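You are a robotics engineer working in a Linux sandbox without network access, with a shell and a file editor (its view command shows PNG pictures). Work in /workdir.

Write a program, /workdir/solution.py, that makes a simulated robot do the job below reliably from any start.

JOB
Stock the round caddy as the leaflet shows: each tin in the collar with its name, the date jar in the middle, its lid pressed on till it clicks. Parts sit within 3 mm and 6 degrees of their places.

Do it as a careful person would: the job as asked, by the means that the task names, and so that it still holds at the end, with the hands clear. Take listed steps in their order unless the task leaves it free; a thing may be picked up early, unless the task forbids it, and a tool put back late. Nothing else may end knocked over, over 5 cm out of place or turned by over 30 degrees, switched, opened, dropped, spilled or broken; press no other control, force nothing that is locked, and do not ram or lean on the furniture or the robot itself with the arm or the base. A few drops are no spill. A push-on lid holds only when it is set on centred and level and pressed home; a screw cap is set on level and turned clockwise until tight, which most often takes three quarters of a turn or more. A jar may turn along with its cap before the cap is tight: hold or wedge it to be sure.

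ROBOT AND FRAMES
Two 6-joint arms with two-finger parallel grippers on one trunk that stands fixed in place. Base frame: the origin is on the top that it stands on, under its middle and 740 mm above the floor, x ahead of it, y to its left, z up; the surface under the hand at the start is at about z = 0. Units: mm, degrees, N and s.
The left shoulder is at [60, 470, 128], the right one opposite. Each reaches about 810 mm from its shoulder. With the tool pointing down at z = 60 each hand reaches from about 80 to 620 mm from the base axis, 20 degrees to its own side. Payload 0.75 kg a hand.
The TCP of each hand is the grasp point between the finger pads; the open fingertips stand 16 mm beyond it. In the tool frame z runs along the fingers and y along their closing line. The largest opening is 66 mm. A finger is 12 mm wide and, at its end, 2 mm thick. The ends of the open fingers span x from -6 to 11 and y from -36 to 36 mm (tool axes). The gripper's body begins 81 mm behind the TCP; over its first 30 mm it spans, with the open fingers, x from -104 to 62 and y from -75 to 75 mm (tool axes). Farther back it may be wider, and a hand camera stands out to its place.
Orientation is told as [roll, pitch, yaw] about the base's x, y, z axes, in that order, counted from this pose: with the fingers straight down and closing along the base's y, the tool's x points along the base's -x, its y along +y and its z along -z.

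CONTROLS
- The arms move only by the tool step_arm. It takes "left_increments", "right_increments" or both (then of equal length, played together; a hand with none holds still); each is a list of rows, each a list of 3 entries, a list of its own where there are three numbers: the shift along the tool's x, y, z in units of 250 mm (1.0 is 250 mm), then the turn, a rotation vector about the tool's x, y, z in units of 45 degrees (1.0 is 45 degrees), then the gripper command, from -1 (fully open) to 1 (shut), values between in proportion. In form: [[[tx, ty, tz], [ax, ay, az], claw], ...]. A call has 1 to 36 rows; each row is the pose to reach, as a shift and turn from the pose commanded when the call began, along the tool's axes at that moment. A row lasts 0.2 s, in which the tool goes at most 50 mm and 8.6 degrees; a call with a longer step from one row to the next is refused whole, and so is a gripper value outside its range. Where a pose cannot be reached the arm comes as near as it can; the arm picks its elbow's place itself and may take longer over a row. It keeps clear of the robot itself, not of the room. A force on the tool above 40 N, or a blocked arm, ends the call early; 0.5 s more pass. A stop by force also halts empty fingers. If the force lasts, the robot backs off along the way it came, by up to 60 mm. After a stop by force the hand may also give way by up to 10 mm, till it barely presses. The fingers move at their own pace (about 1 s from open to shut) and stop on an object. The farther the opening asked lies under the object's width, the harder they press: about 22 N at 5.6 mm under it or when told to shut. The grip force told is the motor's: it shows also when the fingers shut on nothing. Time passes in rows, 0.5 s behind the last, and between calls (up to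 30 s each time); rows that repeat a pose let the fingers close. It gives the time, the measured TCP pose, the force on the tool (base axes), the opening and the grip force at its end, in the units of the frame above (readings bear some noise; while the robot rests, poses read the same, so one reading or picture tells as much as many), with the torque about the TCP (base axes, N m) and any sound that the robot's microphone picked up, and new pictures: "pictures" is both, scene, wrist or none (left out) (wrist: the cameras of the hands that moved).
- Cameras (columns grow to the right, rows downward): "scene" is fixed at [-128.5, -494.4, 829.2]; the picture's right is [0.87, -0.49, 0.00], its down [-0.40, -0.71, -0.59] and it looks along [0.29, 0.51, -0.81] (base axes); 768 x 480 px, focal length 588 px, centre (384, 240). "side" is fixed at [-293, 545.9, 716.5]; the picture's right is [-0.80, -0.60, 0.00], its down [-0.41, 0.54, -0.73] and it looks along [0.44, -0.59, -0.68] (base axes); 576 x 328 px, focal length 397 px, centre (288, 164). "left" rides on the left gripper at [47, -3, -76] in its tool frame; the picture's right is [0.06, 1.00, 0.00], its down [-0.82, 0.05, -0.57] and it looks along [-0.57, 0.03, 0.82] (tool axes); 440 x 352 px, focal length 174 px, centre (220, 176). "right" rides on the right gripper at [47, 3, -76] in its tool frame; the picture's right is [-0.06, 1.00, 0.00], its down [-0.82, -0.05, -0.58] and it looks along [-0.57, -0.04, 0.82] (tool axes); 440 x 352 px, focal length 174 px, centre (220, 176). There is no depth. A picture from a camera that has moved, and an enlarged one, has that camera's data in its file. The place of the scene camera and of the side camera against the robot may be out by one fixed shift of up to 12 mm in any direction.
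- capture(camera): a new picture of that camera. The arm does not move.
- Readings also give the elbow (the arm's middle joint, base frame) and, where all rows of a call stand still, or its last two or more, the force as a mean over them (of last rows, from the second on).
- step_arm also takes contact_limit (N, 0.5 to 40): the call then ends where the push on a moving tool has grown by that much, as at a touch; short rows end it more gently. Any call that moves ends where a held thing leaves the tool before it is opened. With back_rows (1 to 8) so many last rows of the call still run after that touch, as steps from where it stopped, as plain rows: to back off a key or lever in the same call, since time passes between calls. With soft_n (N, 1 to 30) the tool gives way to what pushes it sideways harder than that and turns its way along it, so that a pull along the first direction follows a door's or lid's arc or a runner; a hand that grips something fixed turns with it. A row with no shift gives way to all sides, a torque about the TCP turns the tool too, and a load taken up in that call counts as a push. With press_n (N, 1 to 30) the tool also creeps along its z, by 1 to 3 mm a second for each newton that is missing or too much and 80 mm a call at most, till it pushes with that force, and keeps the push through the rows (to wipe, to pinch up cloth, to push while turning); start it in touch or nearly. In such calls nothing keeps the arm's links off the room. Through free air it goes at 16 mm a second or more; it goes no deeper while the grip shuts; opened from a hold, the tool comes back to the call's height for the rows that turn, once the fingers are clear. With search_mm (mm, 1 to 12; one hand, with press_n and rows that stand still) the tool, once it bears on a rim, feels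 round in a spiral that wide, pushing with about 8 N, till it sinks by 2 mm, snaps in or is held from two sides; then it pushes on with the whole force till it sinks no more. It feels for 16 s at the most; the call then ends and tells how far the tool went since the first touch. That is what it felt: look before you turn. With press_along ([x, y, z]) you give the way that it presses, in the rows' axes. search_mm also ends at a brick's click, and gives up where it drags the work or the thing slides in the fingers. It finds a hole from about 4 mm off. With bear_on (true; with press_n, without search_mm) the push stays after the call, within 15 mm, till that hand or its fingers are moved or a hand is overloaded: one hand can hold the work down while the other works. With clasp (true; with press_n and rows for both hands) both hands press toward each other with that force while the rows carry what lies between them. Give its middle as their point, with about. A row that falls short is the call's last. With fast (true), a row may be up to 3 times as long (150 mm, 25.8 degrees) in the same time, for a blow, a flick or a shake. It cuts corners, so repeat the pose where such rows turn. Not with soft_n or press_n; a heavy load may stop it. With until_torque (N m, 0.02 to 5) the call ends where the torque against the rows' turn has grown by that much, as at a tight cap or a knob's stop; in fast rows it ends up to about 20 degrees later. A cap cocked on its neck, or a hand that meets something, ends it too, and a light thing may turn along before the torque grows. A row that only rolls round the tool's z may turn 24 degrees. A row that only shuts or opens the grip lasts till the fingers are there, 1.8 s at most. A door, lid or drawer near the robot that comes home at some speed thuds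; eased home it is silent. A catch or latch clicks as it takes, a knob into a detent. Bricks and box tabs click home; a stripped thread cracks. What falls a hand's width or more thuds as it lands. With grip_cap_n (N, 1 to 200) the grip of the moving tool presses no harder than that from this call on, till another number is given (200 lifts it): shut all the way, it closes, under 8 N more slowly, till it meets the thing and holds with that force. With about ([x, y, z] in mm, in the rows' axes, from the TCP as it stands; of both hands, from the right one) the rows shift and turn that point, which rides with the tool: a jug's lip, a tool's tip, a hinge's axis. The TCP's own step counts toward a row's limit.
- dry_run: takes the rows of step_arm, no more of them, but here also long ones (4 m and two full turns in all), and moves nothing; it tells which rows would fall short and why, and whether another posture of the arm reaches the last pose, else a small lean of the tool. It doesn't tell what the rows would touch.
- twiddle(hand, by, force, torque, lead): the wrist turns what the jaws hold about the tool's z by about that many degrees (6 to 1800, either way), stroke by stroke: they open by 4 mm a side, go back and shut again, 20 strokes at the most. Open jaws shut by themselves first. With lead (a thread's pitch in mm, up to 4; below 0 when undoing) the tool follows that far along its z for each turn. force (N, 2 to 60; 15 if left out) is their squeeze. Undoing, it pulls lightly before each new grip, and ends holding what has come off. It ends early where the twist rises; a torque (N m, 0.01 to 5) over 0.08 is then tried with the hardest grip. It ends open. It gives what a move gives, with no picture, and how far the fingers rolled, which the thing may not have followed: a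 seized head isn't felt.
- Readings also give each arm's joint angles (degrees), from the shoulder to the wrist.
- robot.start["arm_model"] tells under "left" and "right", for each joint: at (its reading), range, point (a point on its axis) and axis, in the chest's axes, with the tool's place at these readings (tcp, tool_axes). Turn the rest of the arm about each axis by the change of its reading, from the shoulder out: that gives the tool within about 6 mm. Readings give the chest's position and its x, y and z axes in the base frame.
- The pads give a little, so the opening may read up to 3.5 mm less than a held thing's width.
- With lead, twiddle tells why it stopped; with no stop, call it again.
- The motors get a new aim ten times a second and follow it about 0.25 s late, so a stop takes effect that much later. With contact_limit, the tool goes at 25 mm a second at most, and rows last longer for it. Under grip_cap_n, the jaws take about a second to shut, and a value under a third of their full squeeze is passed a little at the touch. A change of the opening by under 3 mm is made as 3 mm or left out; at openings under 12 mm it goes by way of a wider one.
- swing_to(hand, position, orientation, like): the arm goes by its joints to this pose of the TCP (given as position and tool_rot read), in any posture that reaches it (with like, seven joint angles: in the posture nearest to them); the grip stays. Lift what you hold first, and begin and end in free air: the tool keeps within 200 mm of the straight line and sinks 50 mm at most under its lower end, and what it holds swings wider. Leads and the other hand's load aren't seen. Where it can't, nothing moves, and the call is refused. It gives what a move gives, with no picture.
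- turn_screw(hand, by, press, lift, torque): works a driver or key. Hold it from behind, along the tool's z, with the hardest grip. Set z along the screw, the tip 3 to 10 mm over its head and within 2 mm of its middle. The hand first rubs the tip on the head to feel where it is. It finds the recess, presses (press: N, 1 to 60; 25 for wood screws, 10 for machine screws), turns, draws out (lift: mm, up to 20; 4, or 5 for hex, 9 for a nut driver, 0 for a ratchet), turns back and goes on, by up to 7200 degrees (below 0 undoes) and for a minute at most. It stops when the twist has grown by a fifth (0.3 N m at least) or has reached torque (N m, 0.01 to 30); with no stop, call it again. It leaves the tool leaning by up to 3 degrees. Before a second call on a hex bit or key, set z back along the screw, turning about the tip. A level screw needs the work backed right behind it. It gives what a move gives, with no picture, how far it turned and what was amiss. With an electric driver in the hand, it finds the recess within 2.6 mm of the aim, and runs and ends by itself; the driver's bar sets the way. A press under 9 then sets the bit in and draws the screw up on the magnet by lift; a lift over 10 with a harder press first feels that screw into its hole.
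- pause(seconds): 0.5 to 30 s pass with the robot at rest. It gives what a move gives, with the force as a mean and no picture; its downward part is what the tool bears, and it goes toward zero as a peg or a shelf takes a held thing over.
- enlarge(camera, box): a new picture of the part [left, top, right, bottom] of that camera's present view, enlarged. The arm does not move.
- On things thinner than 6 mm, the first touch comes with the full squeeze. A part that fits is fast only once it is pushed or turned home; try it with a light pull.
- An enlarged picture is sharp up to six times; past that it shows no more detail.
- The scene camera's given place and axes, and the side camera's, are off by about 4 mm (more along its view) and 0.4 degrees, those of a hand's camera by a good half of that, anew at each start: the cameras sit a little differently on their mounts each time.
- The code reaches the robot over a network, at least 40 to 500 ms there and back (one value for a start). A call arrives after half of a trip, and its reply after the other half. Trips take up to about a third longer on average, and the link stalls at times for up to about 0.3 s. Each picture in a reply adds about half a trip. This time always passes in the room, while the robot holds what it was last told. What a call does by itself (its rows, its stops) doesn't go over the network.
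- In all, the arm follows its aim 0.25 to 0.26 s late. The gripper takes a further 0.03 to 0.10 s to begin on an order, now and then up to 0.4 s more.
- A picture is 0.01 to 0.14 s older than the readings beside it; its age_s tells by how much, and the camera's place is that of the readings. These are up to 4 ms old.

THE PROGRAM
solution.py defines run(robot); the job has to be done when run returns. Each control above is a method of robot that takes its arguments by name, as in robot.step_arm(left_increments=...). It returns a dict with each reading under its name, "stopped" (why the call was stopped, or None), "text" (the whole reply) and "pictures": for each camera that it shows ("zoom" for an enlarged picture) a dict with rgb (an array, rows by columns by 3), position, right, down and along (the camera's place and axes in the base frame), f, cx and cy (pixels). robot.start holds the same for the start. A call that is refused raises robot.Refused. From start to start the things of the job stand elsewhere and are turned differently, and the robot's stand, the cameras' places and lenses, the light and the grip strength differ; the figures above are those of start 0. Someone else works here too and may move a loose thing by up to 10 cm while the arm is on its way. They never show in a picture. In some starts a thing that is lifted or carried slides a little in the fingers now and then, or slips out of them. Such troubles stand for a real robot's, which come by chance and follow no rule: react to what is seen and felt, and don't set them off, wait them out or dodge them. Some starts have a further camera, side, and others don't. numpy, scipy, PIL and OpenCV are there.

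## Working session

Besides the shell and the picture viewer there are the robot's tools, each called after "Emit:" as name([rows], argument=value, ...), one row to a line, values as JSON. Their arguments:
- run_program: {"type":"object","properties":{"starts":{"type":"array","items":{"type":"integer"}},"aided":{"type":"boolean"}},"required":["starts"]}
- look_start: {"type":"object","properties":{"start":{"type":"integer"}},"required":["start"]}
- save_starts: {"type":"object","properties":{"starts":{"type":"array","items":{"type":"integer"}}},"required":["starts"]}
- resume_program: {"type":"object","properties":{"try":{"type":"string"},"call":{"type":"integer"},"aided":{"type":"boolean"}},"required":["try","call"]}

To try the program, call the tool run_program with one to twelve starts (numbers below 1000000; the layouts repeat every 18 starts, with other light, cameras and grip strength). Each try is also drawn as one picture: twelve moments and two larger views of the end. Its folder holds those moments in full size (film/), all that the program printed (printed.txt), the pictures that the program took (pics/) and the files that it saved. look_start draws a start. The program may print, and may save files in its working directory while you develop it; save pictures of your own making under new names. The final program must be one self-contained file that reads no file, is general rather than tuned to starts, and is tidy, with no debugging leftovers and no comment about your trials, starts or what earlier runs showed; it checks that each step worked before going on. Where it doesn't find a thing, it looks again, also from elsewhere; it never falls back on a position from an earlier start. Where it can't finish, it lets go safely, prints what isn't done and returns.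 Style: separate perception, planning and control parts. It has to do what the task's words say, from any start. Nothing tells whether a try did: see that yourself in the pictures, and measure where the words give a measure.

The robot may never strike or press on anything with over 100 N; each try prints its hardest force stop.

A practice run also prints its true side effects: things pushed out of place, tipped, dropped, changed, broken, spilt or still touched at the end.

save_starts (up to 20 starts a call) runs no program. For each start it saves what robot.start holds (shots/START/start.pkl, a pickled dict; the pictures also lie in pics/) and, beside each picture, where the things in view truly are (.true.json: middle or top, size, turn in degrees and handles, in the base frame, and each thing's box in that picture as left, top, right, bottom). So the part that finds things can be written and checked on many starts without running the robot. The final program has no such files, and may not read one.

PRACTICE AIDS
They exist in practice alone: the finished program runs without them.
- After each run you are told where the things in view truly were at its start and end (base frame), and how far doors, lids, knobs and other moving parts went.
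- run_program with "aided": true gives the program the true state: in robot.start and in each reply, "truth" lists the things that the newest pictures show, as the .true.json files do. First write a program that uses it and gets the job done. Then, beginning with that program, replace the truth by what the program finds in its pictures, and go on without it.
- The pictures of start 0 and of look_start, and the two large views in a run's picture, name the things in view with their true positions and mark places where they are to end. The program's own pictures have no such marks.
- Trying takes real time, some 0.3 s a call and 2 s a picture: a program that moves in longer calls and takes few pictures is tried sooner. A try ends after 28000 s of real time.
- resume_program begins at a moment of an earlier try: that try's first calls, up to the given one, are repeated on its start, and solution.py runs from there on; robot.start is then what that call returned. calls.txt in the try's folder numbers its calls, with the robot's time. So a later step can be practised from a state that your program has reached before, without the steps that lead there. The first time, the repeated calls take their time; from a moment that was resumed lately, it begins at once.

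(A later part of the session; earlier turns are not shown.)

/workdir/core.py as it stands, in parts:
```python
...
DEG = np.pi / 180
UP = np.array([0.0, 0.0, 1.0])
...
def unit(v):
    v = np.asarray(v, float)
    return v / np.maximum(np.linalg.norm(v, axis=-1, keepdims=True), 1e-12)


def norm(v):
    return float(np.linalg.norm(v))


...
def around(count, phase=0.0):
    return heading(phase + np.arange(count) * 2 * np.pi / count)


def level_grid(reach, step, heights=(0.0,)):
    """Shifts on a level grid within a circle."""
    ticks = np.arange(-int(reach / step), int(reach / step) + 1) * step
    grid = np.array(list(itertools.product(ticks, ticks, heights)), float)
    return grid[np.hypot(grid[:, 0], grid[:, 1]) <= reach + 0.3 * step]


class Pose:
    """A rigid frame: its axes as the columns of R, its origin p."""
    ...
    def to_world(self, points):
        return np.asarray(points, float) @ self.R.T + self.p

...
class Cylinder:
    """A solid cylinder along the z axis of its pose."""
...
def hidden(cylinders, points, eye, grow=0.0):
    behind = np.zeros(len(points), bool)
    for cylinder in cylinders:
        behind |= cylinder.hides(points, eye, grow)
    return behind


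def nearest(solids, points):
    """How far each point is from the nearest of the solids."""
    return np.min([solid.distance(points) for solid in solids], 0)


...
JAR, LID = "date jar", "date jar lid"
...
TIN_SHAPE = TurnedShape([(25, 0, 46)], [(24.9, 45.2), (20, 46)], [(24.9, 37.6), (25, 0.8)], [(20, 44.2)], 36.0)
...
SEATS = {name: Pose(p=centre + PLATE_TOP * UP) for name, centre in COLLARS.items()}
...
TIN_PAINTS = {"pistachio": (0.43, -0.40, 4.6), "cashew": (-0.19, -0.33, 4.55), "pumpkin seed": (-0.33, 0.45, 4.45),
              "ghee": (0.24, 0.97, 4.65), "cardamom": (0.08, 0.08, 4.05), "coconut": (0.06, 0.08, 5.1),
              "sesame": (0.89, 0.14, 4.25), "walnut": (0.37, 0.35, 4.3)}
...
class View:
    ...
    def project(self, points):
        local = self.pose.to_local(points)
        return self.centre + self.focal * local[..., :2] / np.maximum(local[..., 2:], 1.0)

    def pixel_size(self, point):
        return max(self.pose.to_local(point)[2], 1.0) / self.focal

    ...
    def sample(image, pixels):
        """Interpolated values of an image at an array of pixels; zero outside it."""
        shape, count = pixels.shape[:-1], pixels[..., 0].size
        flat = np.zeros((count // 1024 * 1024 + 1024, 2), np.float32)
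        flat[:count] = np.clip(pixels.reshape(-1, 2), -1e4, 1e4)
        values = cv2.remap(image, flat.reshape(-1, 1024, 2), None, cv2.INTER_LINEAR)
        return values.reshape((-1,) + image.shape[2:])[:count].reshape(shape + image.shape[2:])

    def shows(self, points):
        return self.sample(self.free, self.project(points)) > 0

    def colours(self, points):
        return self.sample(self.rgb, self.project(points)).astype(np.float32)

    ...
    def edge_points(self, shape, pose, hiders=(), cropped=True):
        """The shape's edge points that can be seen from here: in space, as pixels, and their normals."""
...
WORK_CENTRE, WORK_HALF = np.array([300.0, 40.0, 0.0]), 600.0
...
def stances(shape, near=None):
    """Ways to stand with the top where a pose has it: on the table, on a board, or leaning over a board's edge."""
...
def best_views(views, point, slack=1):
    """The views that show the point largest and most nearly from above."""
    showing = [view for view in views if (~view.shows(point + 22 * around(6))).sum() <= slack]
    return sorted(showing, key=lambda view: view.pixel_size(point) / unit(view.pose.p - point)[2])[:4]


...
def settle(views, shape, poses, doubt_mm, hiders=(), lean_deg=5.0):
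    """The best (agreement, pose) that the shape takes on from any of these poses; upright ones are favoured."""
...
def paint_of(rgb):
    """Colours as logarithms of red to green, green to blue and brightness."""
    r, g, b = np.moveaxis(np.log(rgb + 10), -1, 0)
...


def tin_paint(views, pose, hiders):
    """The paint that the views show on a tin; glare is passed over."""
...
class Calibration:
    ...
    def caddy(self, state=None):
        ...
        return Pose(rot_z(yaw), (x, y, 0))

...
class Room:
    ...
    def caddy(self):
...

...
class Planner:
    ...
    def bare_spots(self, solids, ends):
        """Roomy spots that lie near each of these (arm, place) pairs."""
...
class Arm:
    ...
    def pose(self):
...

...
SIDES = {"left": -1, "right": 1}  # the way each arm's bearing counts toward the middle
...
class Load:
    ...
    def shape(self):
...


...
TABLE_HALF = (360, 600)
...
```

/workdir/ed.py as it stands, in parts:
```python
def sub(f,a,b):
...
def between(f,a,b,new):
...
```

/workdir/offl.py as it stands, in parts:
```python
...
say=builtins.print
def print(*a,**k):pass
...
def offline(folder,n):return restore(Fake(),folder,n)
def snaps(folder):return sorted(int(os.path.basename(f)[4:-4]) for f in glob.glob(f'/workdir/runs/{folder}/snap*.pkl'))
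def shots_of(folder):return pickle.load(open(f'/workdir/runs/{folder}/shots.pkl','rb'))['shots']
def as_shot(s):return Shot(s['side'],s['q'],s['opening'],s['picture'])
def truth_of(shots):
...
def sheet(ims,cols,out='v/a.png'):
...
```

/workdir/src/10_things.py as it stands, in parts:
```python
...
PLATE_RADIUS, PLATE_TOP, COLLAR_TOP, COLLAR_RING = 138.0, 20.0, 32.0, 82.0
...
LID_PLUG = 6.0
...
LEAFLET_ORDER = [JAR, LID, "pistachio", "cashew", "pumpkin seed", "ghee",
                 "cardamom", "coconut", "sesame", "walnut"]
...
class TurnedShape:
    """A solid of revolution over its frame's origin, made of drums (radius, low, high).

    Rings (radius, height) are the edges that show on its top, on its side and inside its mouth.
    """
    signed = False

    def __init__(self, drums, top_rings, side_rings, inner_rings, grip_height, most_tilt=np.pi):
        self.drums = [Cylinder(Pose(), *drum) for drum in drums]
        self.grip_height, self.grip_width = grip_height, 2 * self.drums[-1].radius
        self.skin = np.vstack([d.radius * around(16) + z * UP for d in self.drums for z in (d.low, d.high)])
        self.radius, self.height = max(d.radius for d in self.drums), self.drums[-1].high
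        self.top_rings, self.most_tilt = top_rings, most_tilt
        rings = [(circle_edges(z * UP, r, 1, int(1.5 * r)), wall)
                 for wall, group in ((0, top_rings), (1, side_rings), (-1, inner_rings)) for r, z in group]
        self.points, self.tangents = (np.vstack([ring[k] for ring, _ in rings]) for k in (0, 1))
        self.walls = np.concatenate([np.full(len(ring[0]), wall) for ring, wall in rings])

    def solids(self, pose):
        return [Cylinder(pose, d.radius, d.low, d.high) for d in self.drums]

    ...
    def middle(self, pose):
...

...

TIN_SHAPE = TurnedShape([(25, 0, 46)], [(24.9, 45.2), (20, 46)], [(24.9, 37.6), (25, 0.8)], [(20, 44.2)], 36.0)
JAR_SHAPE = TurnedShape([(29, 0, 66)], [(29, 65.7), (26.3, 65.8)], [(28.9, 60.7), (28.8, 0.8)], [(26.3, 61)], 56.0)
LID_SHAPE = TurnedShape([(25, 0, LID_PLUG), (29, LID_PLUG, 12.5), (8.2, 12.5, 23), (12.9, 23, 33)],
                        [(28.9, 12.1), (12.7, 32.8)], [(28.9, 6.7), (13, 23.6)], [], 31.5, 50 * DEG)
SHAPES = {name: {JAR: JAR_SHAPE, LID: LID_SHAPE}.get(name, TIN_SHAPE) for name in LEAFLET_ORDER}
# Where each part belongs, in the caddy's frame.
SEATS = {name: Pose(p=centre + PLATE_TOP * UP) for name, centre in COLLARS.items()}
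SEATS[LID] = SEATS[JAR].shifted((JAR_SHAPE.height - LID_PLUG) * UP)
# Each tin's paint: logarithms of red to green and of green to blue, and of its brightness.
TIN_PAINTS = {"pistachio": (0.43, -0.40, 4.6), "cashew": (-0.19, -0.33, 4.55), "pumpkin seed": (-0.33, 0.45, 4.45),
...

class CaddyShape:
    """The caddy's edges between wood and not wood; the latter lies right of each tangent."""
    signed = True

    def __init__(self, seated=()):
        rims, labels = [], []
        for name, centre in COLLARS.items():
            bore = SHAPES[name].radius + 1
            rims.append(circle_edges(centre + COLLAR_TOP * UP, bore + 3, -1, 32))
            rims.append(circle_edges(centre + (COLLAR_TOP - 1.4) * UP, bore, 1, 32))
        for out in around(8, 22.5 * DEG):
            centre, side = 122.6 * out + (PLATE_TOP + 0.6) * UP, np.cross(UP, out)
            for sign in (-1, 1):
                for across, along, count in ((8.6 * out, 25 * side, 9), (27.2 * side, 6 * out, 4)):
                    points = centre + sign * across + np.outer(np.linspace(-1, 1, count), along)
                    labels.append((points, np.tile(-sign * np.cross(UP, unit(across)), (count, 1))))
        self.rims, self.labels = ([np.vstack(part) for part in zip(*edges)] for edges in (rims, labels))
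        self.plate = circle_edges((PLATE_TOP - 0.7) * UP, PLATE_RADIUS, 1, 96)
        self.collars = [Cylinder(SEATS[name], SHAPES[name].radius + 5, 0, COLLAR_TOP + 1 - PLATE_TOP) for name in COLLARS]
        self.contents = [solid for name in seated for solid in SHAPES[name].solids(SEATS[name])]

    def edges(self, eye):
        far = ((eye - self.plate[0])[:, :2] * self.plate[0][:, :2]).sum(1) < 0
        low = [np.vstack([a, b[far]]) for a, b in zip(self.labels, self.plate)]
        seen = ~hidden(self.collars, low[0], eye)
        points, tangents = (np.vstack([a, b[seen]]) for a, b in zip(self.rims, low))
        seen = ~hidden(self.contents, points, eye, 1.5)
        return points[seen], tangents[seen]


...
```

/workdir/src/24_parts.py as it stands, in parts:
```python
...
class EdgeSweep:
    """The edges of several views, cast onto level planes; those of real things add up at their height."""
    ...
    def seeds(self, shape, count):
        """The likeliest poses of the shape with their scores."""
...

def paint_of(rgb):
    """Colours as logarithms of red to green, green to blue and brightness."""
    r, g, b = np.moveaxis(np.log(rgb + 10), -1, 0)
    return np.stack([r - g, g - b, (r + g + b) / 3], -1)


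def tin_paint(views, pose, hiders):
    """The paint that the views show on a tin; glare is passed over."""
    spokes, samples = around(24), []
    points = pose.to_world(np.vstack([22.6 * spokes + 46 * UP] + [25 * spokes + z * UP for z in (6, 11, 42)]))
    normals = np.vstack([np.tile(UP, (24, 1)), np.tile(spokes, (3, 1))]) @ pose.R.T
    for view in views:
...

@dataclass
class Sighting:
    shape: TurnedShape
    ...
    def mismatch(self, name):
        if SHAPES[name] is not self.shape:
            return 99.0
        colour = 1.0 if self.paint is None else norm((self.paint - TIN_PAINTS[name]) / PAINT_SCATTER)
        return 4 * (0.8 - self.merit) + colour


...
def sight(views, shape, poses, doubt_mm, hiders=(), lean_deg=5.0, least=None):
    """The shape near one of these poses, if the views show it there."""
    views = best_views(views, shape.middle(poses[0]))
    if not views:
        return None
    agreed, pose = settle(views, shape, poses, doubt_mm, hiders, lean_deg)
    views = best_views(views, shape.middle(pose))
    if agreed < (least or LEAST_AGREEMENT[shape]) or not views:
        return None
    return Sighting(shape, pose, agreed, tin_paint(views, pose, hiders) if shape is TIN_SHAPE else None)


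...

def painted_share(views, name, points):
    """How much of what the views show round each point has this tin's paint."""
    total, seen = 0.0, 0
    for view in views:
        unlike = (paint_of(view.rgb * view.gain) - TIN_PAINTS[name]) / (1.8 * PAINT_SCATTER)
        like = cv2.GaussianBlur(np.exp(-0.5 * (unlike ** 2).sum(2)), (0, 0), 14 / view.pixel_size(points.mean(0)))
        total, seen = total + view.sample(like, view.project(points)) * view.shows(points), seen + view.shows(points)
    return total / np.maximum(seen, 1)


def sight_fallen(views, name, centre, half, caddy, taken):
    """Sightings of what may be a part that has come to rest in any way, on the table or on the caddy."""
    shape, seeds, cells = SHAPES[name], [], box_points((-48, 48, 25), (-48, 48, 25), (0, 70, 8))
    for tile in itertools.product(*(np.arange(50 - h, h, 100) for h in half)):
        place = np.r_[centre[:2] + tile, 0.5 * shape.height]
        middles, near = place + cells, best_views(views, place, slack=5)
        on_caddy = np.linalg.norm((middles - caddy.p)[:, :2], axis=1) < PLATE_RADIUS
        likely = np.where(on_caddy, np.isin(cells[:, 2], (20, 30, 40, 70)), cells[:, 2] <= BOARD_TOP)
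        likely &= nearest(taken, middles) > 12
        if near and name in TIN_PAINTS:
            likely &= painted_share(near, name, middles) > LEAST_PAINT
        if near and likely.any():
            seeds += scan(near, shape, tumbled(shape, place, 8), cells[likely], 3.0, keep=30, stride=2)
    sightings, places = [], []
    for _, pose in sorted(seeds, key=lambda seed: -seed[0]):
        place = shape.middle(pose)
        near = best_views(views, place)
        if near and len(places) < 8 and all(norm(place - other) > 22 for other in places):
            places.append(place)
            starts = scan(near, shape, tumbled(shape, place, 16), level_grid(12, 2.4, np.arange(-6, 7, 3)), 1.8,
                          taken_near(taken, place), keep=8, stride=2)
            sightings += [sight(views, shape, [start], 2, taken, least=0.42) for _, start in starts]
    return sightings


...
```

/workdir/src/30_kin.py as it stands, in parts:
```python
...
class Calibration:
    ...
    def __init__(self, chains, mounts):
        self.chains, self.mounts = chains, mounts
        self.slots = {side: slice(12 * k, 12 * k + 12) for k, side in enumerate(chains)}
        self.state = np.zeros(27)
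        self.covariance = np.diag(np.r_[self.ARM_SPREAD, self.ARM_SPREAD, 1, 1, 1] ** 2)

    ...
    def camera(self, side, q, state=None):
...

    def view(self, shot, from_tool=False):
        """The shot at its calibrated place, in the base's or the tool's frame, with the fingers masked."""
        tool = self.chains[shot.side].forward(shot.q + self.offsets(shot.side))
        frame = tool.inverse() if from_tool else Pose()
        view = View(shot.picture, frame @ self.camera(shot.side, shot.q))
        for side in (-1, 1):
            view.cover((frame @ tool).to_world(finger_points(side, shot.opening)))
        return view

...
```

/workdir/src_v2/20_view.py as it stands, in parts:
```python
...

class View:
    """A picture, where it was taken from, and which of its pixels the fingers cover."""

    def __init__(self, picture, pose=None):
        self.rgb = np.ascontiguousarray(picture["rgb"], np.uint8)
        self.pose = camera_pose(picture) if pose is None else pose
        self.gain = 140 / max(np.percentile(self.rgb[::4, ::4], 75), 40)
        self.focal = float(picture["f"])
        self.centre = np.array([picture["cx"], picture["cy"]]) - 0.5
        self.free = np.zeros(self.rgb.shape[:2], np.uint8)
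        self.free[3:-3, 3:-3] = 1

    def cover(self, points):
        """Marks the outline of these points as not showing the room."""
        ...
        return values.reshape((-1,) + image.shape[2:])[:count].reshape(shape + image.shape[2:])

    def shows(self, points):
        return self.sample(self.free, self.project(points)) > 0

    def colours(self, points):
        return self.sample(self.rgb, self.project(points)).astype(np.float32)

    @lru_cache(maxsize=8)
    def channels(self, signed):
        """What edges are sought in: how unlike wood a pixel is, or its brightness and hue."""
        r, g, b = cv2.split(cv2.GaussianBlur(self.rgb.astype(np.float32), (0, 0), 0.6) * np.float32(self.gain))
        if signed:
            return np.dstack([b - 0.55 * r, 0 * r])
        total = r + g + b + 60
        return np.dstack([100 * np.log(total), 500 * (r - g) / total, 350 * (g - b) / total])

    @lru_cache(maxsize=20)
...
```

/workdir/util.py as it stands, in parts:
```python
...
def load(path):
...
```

View /workdir/v/a.png

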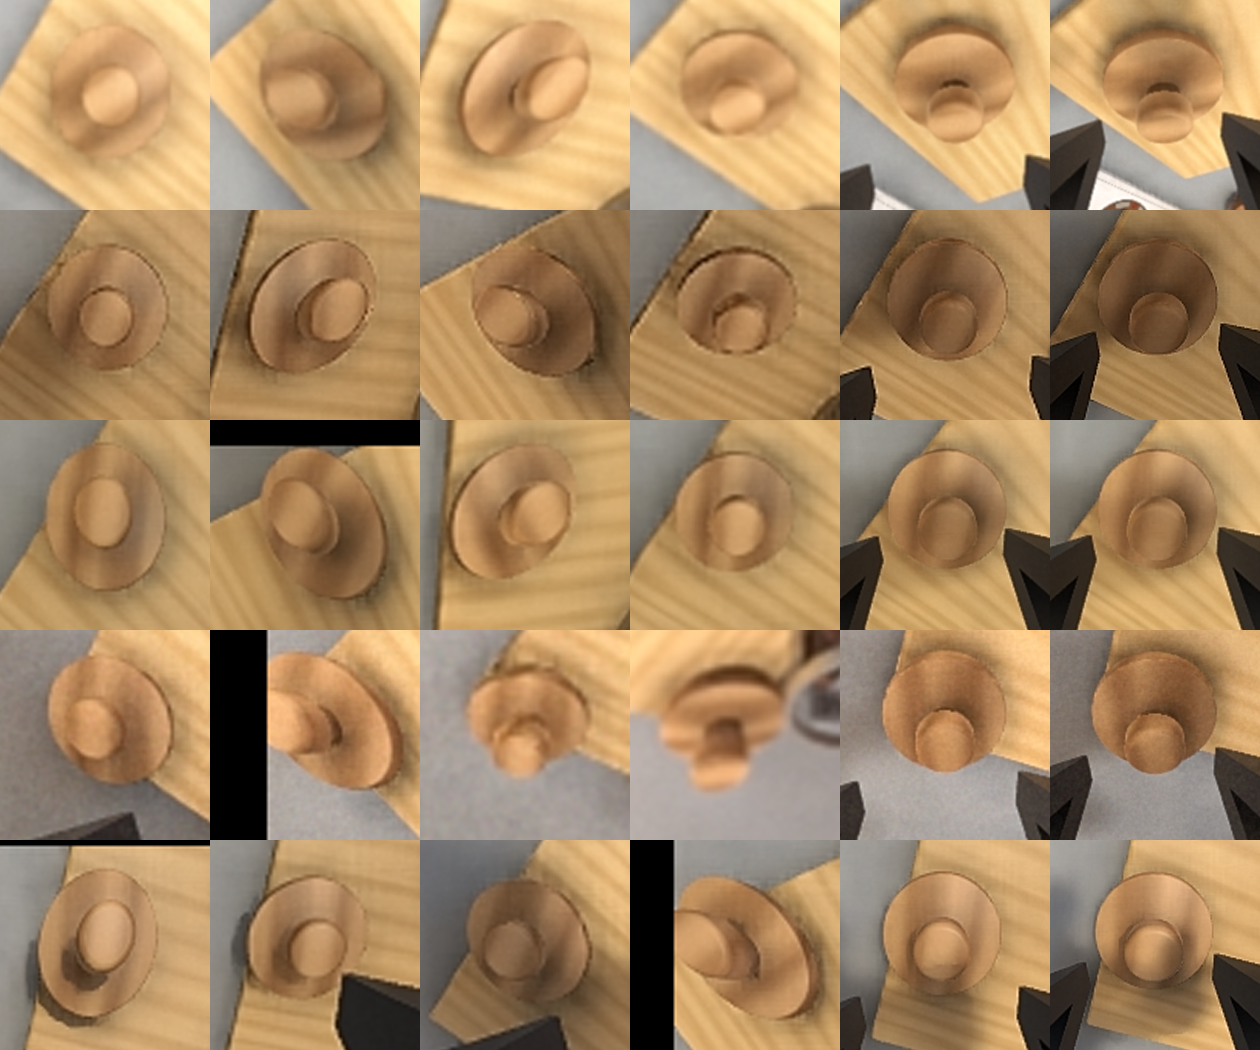

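```bash
cd /workdir; cat > mkset.py <<'E'
# survey data set: views (as plain data), calibration, truth
from offl import *
out=[]
for f in sorted(os.path.basename(os.path.dirname(p)) for p in glob.glob('runs/*/shots.pkl')):
    if f<'018' or not snaps(f):continue
    try:job=offline(f,snaps(f)[0])
    except Exception as e:say(f,'skip',e);continue
    S=shots_of(f)
    n=min(len([l for l in open(f'runs/{f}/log.txt').read().split('== call')[0].split('\n') if l.startswith('      shot')]),40)
    T=truth_of(S[:n])
    if 'round caddy' not in T or n<28:say(f,'no truth',n);continue
    out.append((f,n))
pickle.dump(out,open('set.pkl','wb'));say(len(out),[(f[:3]+f[9:],n) for f,n in out])
E
python3 mkset.py
cat >> offl.py <<'E'
def survey_case(f,n):
    job=offline(f,snaps(f)[0]);S=shots_of(f)[:n];T=truth_of(S);views=job.scout.views(map(as_shot,S))
    off=np.r_[job.room.caddy.p[:2]-T['round caddy']['centre'][:2],0]
    return job,S,views,{k:(np.array(x['centre'])+off,x['tilt'],x) for k,x in T.items()}
def survey_set():
    L=pickle.load(open('/workdir/set.pkl','rb'));seen={}
    for f,n in L:seen[f[4:]]=(f,n)
    return sorted(seen.values())
E
cat > t_col3.py <<'E'
from offl import *
R=[]
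for f,n in survey_set():
    job,S,views,T=survey_case(f,n);room=job.room;row={}
    for side in SIDES:
        vs=[v for v,s in zip(views,S) if s['side']==side]
        def col(points,cosmin=0.7):
            out=[]
            for v in vs:
                ok=v.shows(points)&(unit(v.pose.p-points)[:,2]>cosmin)
                out.append(paint_of(v.colours(points[ok])*v.gain))
            out=np.vstack(out);return np.median(out,0) if len(out)>8 else np.full(3,np.nan)
        row[side,'table']=col(room.bare_spots[::5])
        row[side,'caddy']=col(room.caddy.to_world(np.vstack([p.p+10*around(6) for k,p in SEATS.items() if k!=LID])))
        row[side,'label']=col(room.caddy.to_world(122.6*around(8,22.5*DEG)+20.6*UP+0)+0)
        m=T[LID][0];row[side,'lid']=col(m*[1,1,0]+np.vstack([20*around(12)+22*UP,7*around(6)+44*UP]))
        b=T['jar board' if side=='right' else 'tin board'][0];row[side,'board']=col(b*[1,1,0]+level_grid(70,8)+10*UP)
        m=T[JAR][0];row[side,'jar']=col(m+np.vstack([12*around(12),20*around(12)])+10*UP)
        for k in TIN_PAINTS:
            m,t,_=T[k];b=best_views(vs,m)
            row[side,k]=tin_paint(b,settle(b,TIN_SHAPE,stances(TIN_SHAPE,Pose(p=m-23*UP)),5)[1],[]) if b else np.full(3,np.nan)
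    R.append((f,row))
pickle.dump(R,open('cols3.pkl','wb'))
E
time python3 t_col3.py; cat > t_col4.py <<'E'
import pickle,numpy as np,warnings;warnings.simplefilter('ignore')
np.set_printoptions(precision=2,suppress=True,linewidth=200)
R=pickle.load(open('cols3.pkl','rb'));print(len(R))
for k in [k for s,k in R[0][1] if s=='left']:
    A=np.array([r[s,k] for f,r in R for s in('left','right')]);W={w:np.array([r[s,w] for f,r in R for s in('left','right')]) for w in('table','caddy','board')}
    print('%-13s'%k,np.isfinite(A[:,0]).sum(),np.nanmean(A,0),np.nanstd(A,0),*[x for w in W for x in('|',w[0],np.nanmean(A-W[w],0),np.nanstd(A-W[w],0))])
E
python3 t_col4.py
```

```text
43 [('01818', 28), ('01820', 28), ('01821', 28), ('01822', 28), ('01823', 28), ('01824', 28), ('01825', 28), ('01826', 28), ('01827', 28), ('02136', 28), ('02137', 28), ('02138', 28), ('02139', 28), ('02140', 28), ('02141', 28), ('02142', 28), ('02143', 28), ('02144', 28), ('02145', 28), ('02146', 28), ('02147', 28), ('02348', 32), ('02349', 28), ('02418', 28), ('02419', 28), ('02421', 28), ('02424', 28), ('02426', 28), ('02429', 29), ('02431', 28), ('02434', 28), ('02652', 28), ('02654', 28), ('02656', 28), ('02657', 28), ('02658', 28), ('02659', 28), ('02660', 28), ('02661', 28), ('02662', 28), ('02663', 28), ('02664', 28), ('02665', 28)]
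39
table         78 [0.01 0.02 4.97] [0.03 0.03 0.04] | t [0. 0. 0.] [0. 0. 0.] | c [-0.36 -0.37  0.39] [0.01 0.03 0.08] | b [-0.19 -0.34  0.06] [0.02 0.02 0.1 ]
caddy         78 [0.37 0.39 4.58] [0.03 0.04 0.05] | t [ 0.36  0.37 -0.39] [0.01 0.03 0.08] | c [0. 0. 0.] [0. 0. 0.] | b [ 0.17  0.03 -0.33] [0.03 0.03 0.08]
label         78 [0.05 0.09 5.04] [0.03 0.03 0.06] | t [0.04 0.06 0.06] [0.01 0.01 0.08] | c [-0.32 -0.3   0.46] [0.01 0.03 0.06] | b [-0.15 -0.27  0.13] [0.02 0.01 0.08]
lid           39 [0.27 0.37 4.77] [0.02 0.03 0.06] | t [ 0.26  0.35 -0.22] [0.01 0.01 0.07] | c [-0.1  -0.03  0.18] [0.01 0.02 0.08] | b [ 0.08  0.01 -0.19] [0.02 0.02 0.08]
board         78 [0.2  0.36 4.91] [0.04 0.04 0.09] | t [ 0.19  0.34 -0.06] [0.02 0.02 0.1 ] | c [-0.17 -0.03  0.33] [0.03 0.03 0.08] | b [0. 0. 0.] [0. 0. 0.]
jar           39 [0.24 0.14 4.03] [0.04 0.04 0.14] | t [ 0.23  0.12 -0.96] [0.04 0.02 0.14] | c [-0.14 -0.26 -0.56] [0.04 0.03 0.14] | b [ 0.05 -0.22 -0.92] [0.05 0.03 0.14]
pistachio     78 [ 0.48 -0.36  4.37] [0.04 0.08 0.16] | t [ 0.47 -0.38 -0.61] [0.03 0.08 0.18] | c [ 0.11 -0.75 -0.21] [0.03 0.06 0.16] | b [ 0.28 -0.72 -0.54] [0.04 0.08 0.19]
cashew        78 [-0.13 -0.29  4.42] [0.1  0.08 0.13] | t [-0.14 -0.32 -0.55] [0.09 0.08 0.15] | c [-0.5  -0.69 -0.16] [0.09 0.07 0.14] | b [-0.33 -0.66 -0.49] [0.1  0.08 0.16]
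pumpkin seed  78 [-0.32  0.49  4.34] [0.09 0.04 0.16] | t [-0.33  0.47 -0.63] [0.08 0.03 0.16] | c [-0.69  0.1  -0.23] [0.09 0.03 0.16] | b [-0.52  0.13 -0.57] [0.08 0.03 0.16]
ghee          78 [0.27 1.   4.53] [0.04 0.09 0.14] | t [ 0.25  0.98 -0.44] [0.03 0.09 0.15] | c [-0.11  0.61 -0.05] [0.03 0.1  0.15] | b [ 0.07  0.64 -0.38] [0.04 0.09 0.19]
cardamom      78 [0.12 0.12 4.02] [0.06 0.09 0.22] | t [ 0.1   0.1  -0.95] [0.06 0.08 0.22] | c [-0.25 -0.27 -0.56] [0.06 0.09 0.22] | b [-0.08 -0.24 -0.89] [0.06 0.09 0.2 ]
coconut       78 [0.07 0.1  5.03] [0.04 0.06 0.23] | t [0.06 0.07 0.06] [0.04 0.05 0.25] | c [-0.3  -0.29  0.45] [0.03 0.04 0.25] | b [-0.13 -0.27  0.12] [0.05 0.05 0.27]
sesame        78 [0.91 0.19 4.17] [0.06 0.06 0.1 ] | t [ 0.89  0.16 -0.8 ] [0.06 0.05 0.13] | c [ 0.54 -0.2  -0.4 ] [0.06 0.06 0.11] | b [ 0.71 -0.18 -0.74] [0.05 0.05 0.13]
walnut        78 [0.37 0.34 4.23] [0.05 0.05 0.19] | t [ 0.36  0.32 -0.74] [0.04 0.05 0.18] | c [ 0.   -0.05 -0.35] [0.04 0.05 0.19] | b [ 0.17 -0.02 -0.68] [0.05 0.05 0.21]
real	1m23.512s
user	1m22.943s
sys	0m0.695s
```

```bash
cd /workdir; rm -rf src_v3; cp -r src src_v3; cat ed.py; cat > e1.py <<'E'
from ed import *
f='src/10_things.py'
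sub(f,'''    Rings (radius, height) are the edges that show on its top, on its side and inside its mouth.
    """''','''    Rings (radius, height) are the edges that show on its top, on its side and inside its mouth.
    Bands (radius, height, whether on its side) are where its colour shows.
    """''')
sub(f,'inner_rings, grip_height, most_tilt=np.pi):','inner_rings, bands, grip_height, most_tilt=np.pi):')
sub(f,'''        self.walls = np.concatenate([np.full(len(ring[0]), wall) for ring, wall in rings])
''','''        self.walls = np.concatenate([np.full(len(ring[0]), wall) for ring, wall in rings])
        self.band_points = np.vstack([radius * around(24) + height * UP for radius, height, _ in bands])
        self.band_normals = np.vstack([around(24) if side else np.tile(UP, (24, 1)) for _, _, side in bands])
''')
between(f,'TIN_SHAPE = ','SHAPES = ','''TIN_SHAPE = TurnedShape([(25, 0, 46)], [(24.9, 45.2), (20, 46)], [(24.9, 37.6), (25, 0.8)], [(20, 44.2)],
                        [(22.6, 46, False), (25, 42, True), (25, 11, True), (25, 6, True)], 36.0)
JAR_SHAPE = TurnedShape([(29, 0, 66)], [(29, 65.7), (26.3, 65.8)], [(28.9, 60.7), (28.8, 0.8)], [(26.3, 61)],
                        [(8, 30, False), (16, 30, False), (20, 15, True)], 56.0)
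LID_SHAPE = TurnedShape([(25, 0, LID_PLUG), (29, LID_PLUG, 12.5), (8.2, 12.5, 23), (12.9, 23, 33)],
                        [(28.9, 12.1), (12.7, 32.8)], [(28.9, 6.7), (13, 23.6)], [],
                        [(24, 12.5, False), (17, 12.5, False), (7, 34, False)], 31.5, 50 * DEG)
''')
f='src/20_view.py'
sub(f,'''class View:
    """A picture, where it was taken from, and which of its pixels the fingers cover."""

    def __init__(self, picture, pose=None):
''','''def paint_of(rgb):
    """Colours as logarithms of red to green, green to blue and brightness."""
    r, g, b = np.moveaxis(np.log(rgb + 10), -1, 0)
    return np.stack([r - g, g - b, (r + g + b) / 3], -1)


class View:
    """A picture, where it was taken from, its camera's colour cast, and which of its pixels the fingers cover."""

    def __init__(self, picture, pose=None, cast=0.0):
''')
sub(f,'''        self.gain = 140 / max(np.percentile(self.rgb[::4, ::4], 75), 40)
''','''        self.gain, self.cast = 140 / max(np.percentile(self.rgb[::4, ::4], 75), 40), cast
''')
sub(f,'''    @lru_cache(maxsize=8)
    def channels''','''    def paint(self, rgb):
        return paint_of(rgb * self.gain) - self.cast

    @lru_cache(maxsize=8)
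    def channels''')
f='src/24_parts.py'
between(f,'def paint_of(rgb):','@dataclass\nclass Sighting','''def paint_on(views, shape, pose, hiders):
    """The colour that the views show on a part; glare is passed over."""
    points, normals, samples = pose.to_world(shape.band_points), shape.band_normals @ pose.R.T, []
    for view in views:
        facing = (unit(view.pose.p - points) * normals).sum(1) > 0.4
        seen = facing & view.shows(points) & ~hidden(hiders, points, view.pose.p, 2.0)
        samples.append(view.paint(view.colours(points[seen])))
    samples = np.vstack(samples)
    samples = samples[np.argsort(np.hypot(samples[:, 0], samples[:, 1]))]
    return np.median(samples[len(samples) // 3:], 0) if len(samples) else np.zeros(3)


def colour_cast(views, spots):
    """The tint that the views give to these spots of the grey table."""
    samples = np.vstack([view.paint(view.colours(spots[view.shows(spots)])) for view in views])
    return np.median(samples, 0) * [1, 1, 0] if len(samples) else np.zeros(3)


''')
sub(f,"tin_paint(views, pose, hiders) if shape is TIN_SHAPE else None","paint_on(views, shape, pose, hiders)")
f='src/30_kin.py'
sub(f,'''        self.chains, self.mounts = chains, mounts
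''','''        self.chains, self.mounts = chains, mounts
        self.casts = {side: np.zeros(3) for side in chains}
''')
sub(f,'frame @ self.camera(shot.side, shot.q))','frame @ self.camera(shot.side, shot.q), self.casts[shot.side])')
E
python3 e1.py; ./build.sh
cat >> offl.py <<'E'
_off=offline;_CAST={}
def offline(folder,n):
    job=_off(folder,n)
    if folder not in _CAST:
        c='/workdir/runs/%s/cast.pkl'%folder
        if not os.path.exists(c):
            S=shots_of(folder)[:28];j=_off(folder,snaps(folder)[0])
            pickle.dump({s:colour_cast(j.scout.views([as_shot(x) for x in S if x['side']==s]),j.room.bare_spots) for s in SIDES},open(c,'wb'))
        _CAST[folder]=pickle.load(open(c,'rb'))
    job.rig.calibration.casts=_CAST[folder];return job
E
cat > t_col5.py <<'E'
# paints of all parts: survey views, close views, seated
from offl import *
import re
R=collections.defaultdict(list)
for f,n in survey_set():
    job,S,views,T=survey_case(f,n);room=job.room
    for k in LEAFLET_ORDER:
        sh=SHAPES[k];m,t,_=T[k];b=best_views(views,m)
        if b:a,p=settle(b,sh,stances(sh,Pose(p=m-sh.height/2*UP)),6);R[k,'far'].append(np.r_[paint_on(b,sh,p,[]),a])
    d=pickle.load(open(f'runs/{f}/shots.pkl','rb'));S=d['shots'];k=-1
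    for l in open(f'runs/{f}/log.txt'):
        if l.startswith('      shot'):k=int(l.split()[1])
        m=re.match(r'\s+confirmed (.*?) \[(.*?)\] (\d+) (\S+)',l)
        if m:
            e=[e for e in d['events'] if e[0]=='part' and e[1]==k][0];job.rig.calibration.state=S[k]['cal'];v=job.scout.views([as_shot(S[k])])
            R[m[1],'near'].append(np.r_[paint_on(v,SHAPES[m[1]],Pose(e[3],e[4]),[]),float(m[4])])
pickle.dump(dict(R),open('cols5.pkl','wb'))
np.set_printoptions(precision=2)
for k in sorted(R):
    A=np.array(R[k]);say('%-13s %-4s'%k,len(A),np.median(A,0),A.std(0),A.min(0),A.max(0))
E
time python3 t_col5.py
```

```text
def sub(f,a,b):
    s=open(f).read();assert s.count(a)==1,(f,a,s.count(a));open(f,'w').write(s.replace(a,b))
def between(f,a,b,new):
    s=open(f).read();i=s.index(a);j=s.index(b,i) if b else len(s);open(f,'w').write(s[:i]+new+s[j:])
cardamom      far  39 [0.08 0.06 4.07 0.71] [0.03 0.04 0.11 0.05] [0.04 0.01 3.79 0.58] [0.15 0.17 4.27 0.77]
cardamom      near 49 [ 0.05 -0.01  3.84  0.67] [0.03 0.04 0.15 0.04] [-0.02 -0.11  3.51  0.49] [0.12 0.08 4.15 0.72]
cashew        far  39 [-0.22 -0.39  4.5   0.83] [0.03 0.02 0.11 0.02] [-0.28 -0.43  4.25  0.78] [-0.15 -0.34  4.71  0.86]
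cashew        near 46 [-0.35 -0.45  4.59  0.75] [0.03 0.02 0.12 0.01] [-0.4  -0.49  4.32  0.71] [-0.22 -0.38  4.7   0.77]
coconut       far  39 [0.05 0.05 5.06 0.63] [0.02 0.03 0.14 0.04] [-0.06 -0.07  4.78  0.54] [0.09 0.1  5.36 0.71]
coconut       near 44 [0.03 0.03 5.18 0.67] [0.02 0.02 0.16 0.04] [-0.04 -0.02  4.85  0.59] [0.07 0.08 5.43 0.73]
date jar      far  39 [0.3  0.16 3.66 0.65] [0.04 0.02 0.2  0.09] [0.21 0.12 3.27 0.4 ] [0.37 0.23 3.97 0.77]
date jar      near 46 [0.34 0.21 3.31 0.63] [0.05 0.06 0.35 0.05] [0.23 0.04 2.96 0.49] [0.44 0.33 4.34 0.71]
date jar lid  far  39 [0.27 0.35 4.74 0.59] [0.01 0.02 0.06 0.04] [0.23 0.31 4.63 0.48] [0.3  0.43 4.98 0.66]
date jar lid  near 48 [0.29 0.36 4.61 0.56] [0.02 0.03 0.13 0.04] [0.26 0.3  4.35 0.46] [0.32 0.44 4.91 0.64]
ghee          far  39 [0.23 0.99 4.55 0.75] [0.02 0.07 0.13 0.04] [0.19 0.8  4.27 0.63] [0.31 1.19 4.83 0.79]
ghee          near 44 [0.23 1.08 4.49 0.68] [0.03 0.09 0.14 0.02] [0.06 0.82 4.3  0.64] [0.26 1.25 4.9  0.72]
pistachio     far  39 [ 0.46 -0.44  4.42  0.81] [0.02 0.04 0.14 0.02] [ 0.4  -0.5   4.2   0.75] [ 0.49 -0.37  4.73  0.84]
pistachio     near 46 [ 0.48 -0.54  4.44  0.74] [0.03 0.03 0.16 0.01] [ 0.42 -0.63  4.22  0.7 ] [ 0.53 -0.44  4.78  0.76]
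pumpkin seed  far  39 [-0.4   0.46  4.44  0.83] [0.04 0.03 0.13 0.02] [-0.5   0.41  4.15  0.77] [-0.31  0.55  4.68  0.86]
pumpkin seed  near 52 [-0.49  0.48  4.33  0.73] [0.03 0.03 0.15 0.01] [-0.53  0.45  4.09  0.69] [-0.39  0.58  4.7   0.75]
sesame        far  39 [0.91 0.14 4.22 0.82] [0.05 0.03 0.1  0.03] [0.76 0.09 4.05 0.74] [1.01 0.19 4.45 0.86]
sesame        near 45 [0.98 0.07 4.35 0.75] [0.05 0.03 0.12 0.01] [0.93 0.03 3.94 0.72] [1.09 0.13 4.5  0.77]
walnut        far  39 [0.37 0.31 4.37 0.73] [0.03 0.04 0.15 0.02] [0.33 0.23 4.   0.67] [0.47 0.4  4.58 0.79]
walnut        near 45 [0.43 0.39 4.1  0.67] [0.05 0.06 0.16 0.02] [0.29 0.24 3.75 0.62] [0.53 0.51 4.49 0.71]
real	1m16.551s
user	1m14.981s
sys	0m1.427s
```

```bash
cd /workdir; cat > e2.py <<'E'
from ed import *
f='src/10_things.py'
between(f,"# Each tin's paint","\n\nclass CaddyShape",'''# Each part's colour: logarithms of red to green, of green to blue and of its brightness; and how these scatter.
PAINTS = {JAR: (0.32, 0.18, 3.55), LID: (0.28, 0.35, 4.7), "pistachio": (0.47, -0.48, 4.45),
          "cashew": (-0.27, -0.41, 4.55), "pumpkin seed": (-0.43, 0.47, 4.4), "ghee": (0.23, 1.02, 4.55),
          "cardamom": (0.07, 0.04, 4.0), "coconut": (0.04, 0.04, 5.1), "sesame": (0.93, 0.11, 4.28),
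          "walnut": (0.39, 0.34, 4.28)}
PAINT_SCATTER = {TIN_SHAPE: (0.085, 0.11, 0.28), JAR_SHAPE: (0.07, 0.08, 0.45), LID_SHAPE: (0.03, 0.05, 0.22)}
''')
f='src/24_parts.py'
sub(f,'''        colour = 1.0 if self.paint is None else norm((self.paint - TIN_PAINTS[name]) / PAINT_SCATTER)
        return 4 * (0.8 - self.merit) + colour
''','''        return 4 * (0.8 - self.merit) + float(off_colour(self.paint, name))
''')
sub(f,'''@dataclass
class Sighting''','''def off_colour(paint, name):
    """How far a colour lies from this part's, in units of its scatter."""
    return np.linalg.norm((paint - PAINTS[name]) / PAINT_SCATTER[SHAPES[name]], axis=-1)


@dataclass
class Sighting''')
between(f,'def painted_share','def sight_fallen','''def painted_share(views, name, points):
    """How much of what the views show round each point has this part's colour."""
    total, seen = 0.0, 0
    for view in views:
        like = np.exp(-0.5 * (off_colour(view.paint(view.rgb), name) / 1.8) ** 2)
        like = cv2.GaussianBlur(like, (0, 0), 14 / view.pixel_size(points.mean(0)))
        total, seen = total + view.sample(like, view.project(points)) * view.shows(points), seen + view.shows(points)
    return total / np.maximum(seen, 1)


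''')
sub(f,"if near and name in TIN_PAINTS:","if near:")
E
python3 e2.py; ./build.sh
cat > t_seed2.py <<'E'
# rank of the true jar / lid among the sweep's seeds, and the best false sighting
from offl import *
L=survey_set()
for f,n in L[int(sys.argv[1])::2]:
    job,S,views,T=survey_case(f,n);room=job.room;sweep=EdgeSweep(views,WORK_CENTRE,TABLE_HALF);o=f[4:]
    taken=[Cylinder(room.caddy,PLATE_RADIUS,0,130)]+room.fixed+[room.leaflet]
    for k in (JAR,LID):
        sh=SHAPES[k];m=T[k][0];seeds=[(s,p) for s,p in sweep.seeds(sh,150) if nearest(taken,sh.middle(p))>14]
        def pc(p):
            b=best_views(views,sh.middle(p));return off_colour(paint_on(b,sh,p,[]),k) if b else 9
        sd=[(s,pc(p),norm((sh.middle(p)-m)[:2])<14,p) for s,p in seeds]
        r=next((i for i,x in enumerate(sd) if x[2]),None)
        sd2=sorted(sd,key=lambda x:-x[0]+0.05*x[1]);r2=next((i for i,x in enumerate(sd2) if x[2]),None)
        fs=[(sight(views,sh,stances(sh,x[3]),8,least=0.2),x[2]) for x in sd2[:6]]
        g=[x for x,t in fs if x and norm(x.middle-m)<12];b=[x for x,t in fs if x and norm(x.middle-m)>30];b.sort(key=lambda x:x.mismatch(k))
        d=lambda x:'%.2f/%.1f'%(x[0].agreement,x[0].mismatch(k)) if x else '-'
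        o+=' | %s>%s %s true %s false %s'%(r,r2,'s%.2f c%.1f'%sd[r][:2] if r is not None else '',d(g),d(b))
    say(o,flush=True)
E
cat > par.sh <<'E'
export OMP_NUM_THREADS=1 OPENBLAS_NUM_THREADS=1; s=$1; shift; (python3 $s 0 $@ > /tmp/a0 2>&1 & python3 $s 1 $@ > /tmp/a1 2>&1; wait); sort -n /tmp/a0 /tmp/a1
E
time bash par.sh t_seed2.py
```

```text
start18 | 0>0 s0.64 c0.4 true 0.66/1.0 false 0.42/4.5 | 1>0 s0.48 c1.6 true 0.51/2.8 false 0.32/3.6
start19 | 3>0 s0.42 c1.8 true 0.61/2.6 false 0.43/4.5 | 1>0 s0.46 c0.2 true 0.52/1.4 false 0.45/1.8
start20 | 0>0 s0.56 c1.1 true 0.61/2.3 false 0.23/5.5 | 3>0 s0.44 c0.6 true 0.53/1.6 false 0.42/3.6
start21 | 0>0 s0.69 c0.2 true 0.73/0.7 false 0.28/4.4 | 1>0 s0.49 c0.7 true 0.56/1.8 false 0.39/3.5
start22 | 0>0 s0.65 c0.5 true 0.72/0.8 false 0.37/4.3 | 0>0 s0.53 c0.6 true 0.63/1.3 false 0.35/3.4
start23 | 0>0 s0.57 c1.2 true 0.66/2.0 false 0.42/4.4 | 0>0 s0.55 c0.6 true 0.58/1.4 false 0.50/2.2
start24 | 0>0 s0.52 c1.9 true 0.59/2.1 false 0.27/4.5 | 0>0 s0.51 c0.6 true 0.61/1.4 false 0.46/3.4
start25 | 0>0 s0.67 c0.8 true 0.69/1.0 false 0.37/4.2 | 0>0 s0.63 c0.5 true 0.67/1.1 false 0.45/2.4
start26 | 0>0 s0.69 c0.1 true 0.71/0.6 false 0.24/5.6 | 0>0 s0.49 c0.4 true 0.58/1.2 false 0.45/3.4
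start27 | 0>0 s0.61 c0.5 true 0.65/1.0 false 0.32/4.9 | 0>0 s0.52 c0.3 true 0.60/1.1 false 0.35/4.0
start29 | 0>0 s0.62 c1.2 true 0.63/1.9 false 0.42/3.9 | 0>0 s0.53 c0.6 true 0.59/1.5 false 0.41/2.8
start31 | 0>0 s0.59 c1.2 true 0.65/1.8 false 0.29/5.2 | 1>0 s0.52 c0.2 true 0.63/0.8 false 0.35/4.0
start34 | 0>0 s0.71 c0.8 true 0.75/1.0 false 0.34/4.8 | 1>0 s0.51 c0.5 true 0.61/1.2 false 0.42/2.6
start36 | 0>0 s0.64 c0.5 true 0.60/1.3 false 0.43/4.6 | 3>0 s0.46 c1.9 true 0.49/3.1 false 0.34/3.3
start37 | 3>0 s0.44 c2.3 true 0.63/3.0 false 0.32/5.0 | 1>0 s0.47 c0.5 true 0.57/1.4 false 0.48/3.5
start38 | 0>0 s0.51 c1.4 true 0.55/2.6 false 0.27/5.4 | 5>0 s0.42 c0.6 true 0.49/2.0 false 0.41/2.7
start39 | 0>0 s0.70 c0.2 true 0.75/0.4 false 0.28/4.5 | 2>0 s0.47 c0.8 true 0.59/1.7 false 0.37/3.4
start40 | 0>0 s0.67 c0.2 true 0.73/0.8 false 0.34/4.5 | 1>0 s0.51 c0.5 true 0.58/1.4 false 0.39/3.2
start41 | 0>0 s0.57 c1.1 true 0.67/1.6 false 0.35/4.3 | 0>0 s0.52 c0.6 true 0.58/1.5 false 0.43/4.2
start42 | 1>0 s0.47 c1.9 true 0.53/2.1 false 0.25/4.7 | 0>0 s0.52 c0.7 true 0.59/1.5 false 0.43/2.6
start43 | 0>0 s0.69 c0.6 true 0.69/0.7 false 0.28/4.8 | 0>0 s0.60 c0.3 true 0.66/1.3 false 0.43/2.3
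start44 | 0>0 s0.70 c0.7 true 0.73/0.6 false 0.28/4.6 | 0>0 s0.56 c0.0 true 0.63/0.7 false 0.42/2.6
start45 | 0>0 s0.63 c0.4 true 0.68/0.9 false 0.31/4.3 | 0>0 s0.52 c0.3 true 0.60/1.1 false 0.44/3.0
start46 | 0>0 s0.56 c1.0 true 0.61/1.7 false 0.39/4.4 | 1>0 s0.47 c0.9 true 0.51/2.0 false 0.34/3.1
start47 | 0>0 s0.56 c0.9 true 0.60/1.8 false 0.24/3.8 | 0>0 s0.53 c0.5 true 0.61/1.4 false 0.39/2.1
start48 | 2>0 s0.47 c1.5 true 0.55/2.5 false 0.43/6.1 | 3>0 s0.45 c0.9 true 0.48/2.3 false 0.41/3.8
start49 | 0>0 s0.56 c0.8 true 0.55/1.8 false 0.26/4.7 | 1>0 s0.50 c2.2 true 0.60/3.0 false 0.35/2.6
start52 | 0>0 s0.72 c0.6 true 0.73/1.0 false 0.35/4.5 | 0>0 s0.51 c0.3 true 0.62/1.1 false 0.44/3.6
start54 | 0>0 s0.65 c0.4 true 0.64/1.3 false 0.44/4.4 | 1>0 s0.49 c0.3 true 0.52/1.4 false 0.34/4.0
start56 | 0>0 s0.53 c1.2 true 0.58/2.1 false 0.26/6.2 | 5>0 s0.41 c0.9 true 0.49/2.1 false 0.42/2.0
start57 | 0>0 s0.71 c0.4 true 0.76/0.4 false 0.31/4.3 | 0>0 s0.51 c0.6 true 0.60/1.4 false 0.40/3.3
start58 | 0>0 s0.66 c0.3 true 0.72/0.8 false 0.34/4.8 | 0>0 s0.50 c1.4 true 0.56/2.4 false 0.40/2.5
start59 | 0>0 s0.59 c0.9 true 0.67/1.3 false 0.39/4.4 | 0>0 s0.54 c0.5 true 0.58/1.5 false 0.44/3.0
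start60 | 1>0 s0.48 c1.6 true 0.57/1.7 false 0.26/4.4 | 0>0 s0.52 c0.9 true 0.61/1.7 false 0.41/2.9
start61 | 0>0 s0.68 c0.2 true 0.70/0.7 false 0.34/5.2 | 0>0 s0.62 c0.2 true 0.63/1.0 false 0.44/2.8
start62 | 0>0 s0.69 c0.3 true 0.69/0.9 false 0.41/4.5 | 0>0 s0.51 c0.3 true 0.60/1.1 false 0.47/3.0
start63 | 0>0 s0.62 c0.6 true 0.65/1.2 false 0.34/4.1 | 0>0 s0.52 c1.1 true 0.57/2.1 false 0.36/3.4
start64 | 0>0 s0.59 c1.0 true 0.67/1.2 false 0.42/4.7 | 0>0 s0.51 c0.2 true 0.59/1.2 false 0.37/2.3
start65 | 0>0 s0.62 c0.4 true 0.67/1.0 false 0.27/3.7 | 0>0 s0.54 c0.7 true 0.65/1.4 false 0.37/2.0
real	1m55.541s
user	3m42.593s
sys	0m1.427s
```

```bash
cd /workdir; cat >> offl.py <<'E'
def crop(v,sh,p,size=150,half=48,dots=True):
    m=sh.middle(p);ctr=v.project(m);s=half/v.pixel_size(m);h=size/2;M=np.array([[h/s,0,h-ctr[0]*h/s],[0,h/s,h-ctr[1]*h/s]])
    im=cv2.warpAffine(v.rgb,M,(size,size),flags=cv2.INTER_CUBIC)
    if dots:
        for q in v.edge_points(sh,p)[1]@M[:,:2].T+M[:,2]:cv2.circle(im,(int(round(q[0])),int(round(q[1]))),0,(0,255,255),-1)
    return im
def crops(views,sh,p,n=4,text='',**k):
    row=[crop(v,sh,p,**k) for v in best_views(views,sh.middle(p))[:n]];size=k.get('size',150)
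    row+=[np.zeros((size,size,3),np.uint8) for _ in range(n-len(row))];cv2.putText(row[0],text,(2,12),0,.42,(255,0,0),1);return row
E
cat > t_seed3.py <<'E'
from offl import *
ims=[]
for f,n in survey_set():
    if f[9:] not in sys.argv[1:]:continue
    job,S,views,T=survey_case(f,n);room=job.room;sweep=EdgeSweep(views,WORK_CENTRE,TABLE_HALF)
    taken=[Cylinder(room.caddy,PLATE_RADIUS,0,130)]+room.fixed+[room.leaflet];k=LID
    sh=SHAPES[k];m=T[k][0];seeds=[(s,p) for s,p in sweep.seeds(sh,150) if nearest(taken,sh.middle(p))>14]
    def pc(p):
        b=best_views(views,sh.middle(p));return off_colour(paint_on(b,sh,p,[]),k) if b else 9
    sd2=sorted([(s,pc(p),p) for s,p in seeds],key=lambda x:-x[0]+0.05*x[1])
    fs=[sight(views,sh,stances(sh,x[2]),8,least=0.2) for x in sd2[:6]]
    g=[x for x in fs if x and norm(x.middle-m)<12];b=[x for x in fs if x and norm(x.middle-m)>30];b.sort(key=lambda x:x.mismatch(k))
    for x in (g[0],b[0]):
        ims+=crops(views,sh,x.pose,text=f[9:]+' %.2f %.1f'%(x.agreement,x.mismatch(k)));say(f[9:],x.middle,round(x.pose.lean/DEG),x.paint*10)
sheet(ims,8)
E
python3 t_seed3.py 19 23 36 47 49 56 65
```

```text
23 [ 462.3 -279.3   26.9] 1 [ 2.7  3.5 46.4]
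23 [ 246.4 -171.5   25.8] 26 [ 3.1  3.5 46.3]
36 [ 225.8 -322.4   25.6] 1 [ 2.3  3.2 47.5]
36 [  59.1 -202.5   17.4] 2 [ 2.8  2.9 45. ]
47 [ 411.4 -292.1   25.7] 1 [ 2.7  3.7 48. ]
47 [ 216.8 -183.4   24.4] 26 [ 2.9  3.3 47.1]
49 [ 330.  -236.7   29.6] 1 [ 3.   4.3 49.8]
49 [395.6 323.7  26.9] 1 [ 2.9  3.3 45.4]
19 [ 360.2 -254.9   28.6] 1 [ 2.7  3.5 46.7]
19 [ 208.8 -182.4   25.6] 1 [ 2.9  3.4 47. ]
56 [ 371.9 -207.    28.7] 2 [ 2.6  3.5 47.1]
56 [184.1 -68.3  27.2] 1 [ 2.8  3.7 47.6]
65 [ 411.  -291.9   27.1] 1 [ 2.6  3.6 48.2]
65 [ 221.2 -179.9   26.1] 1 [ 2.7  3.5 47.5]
```

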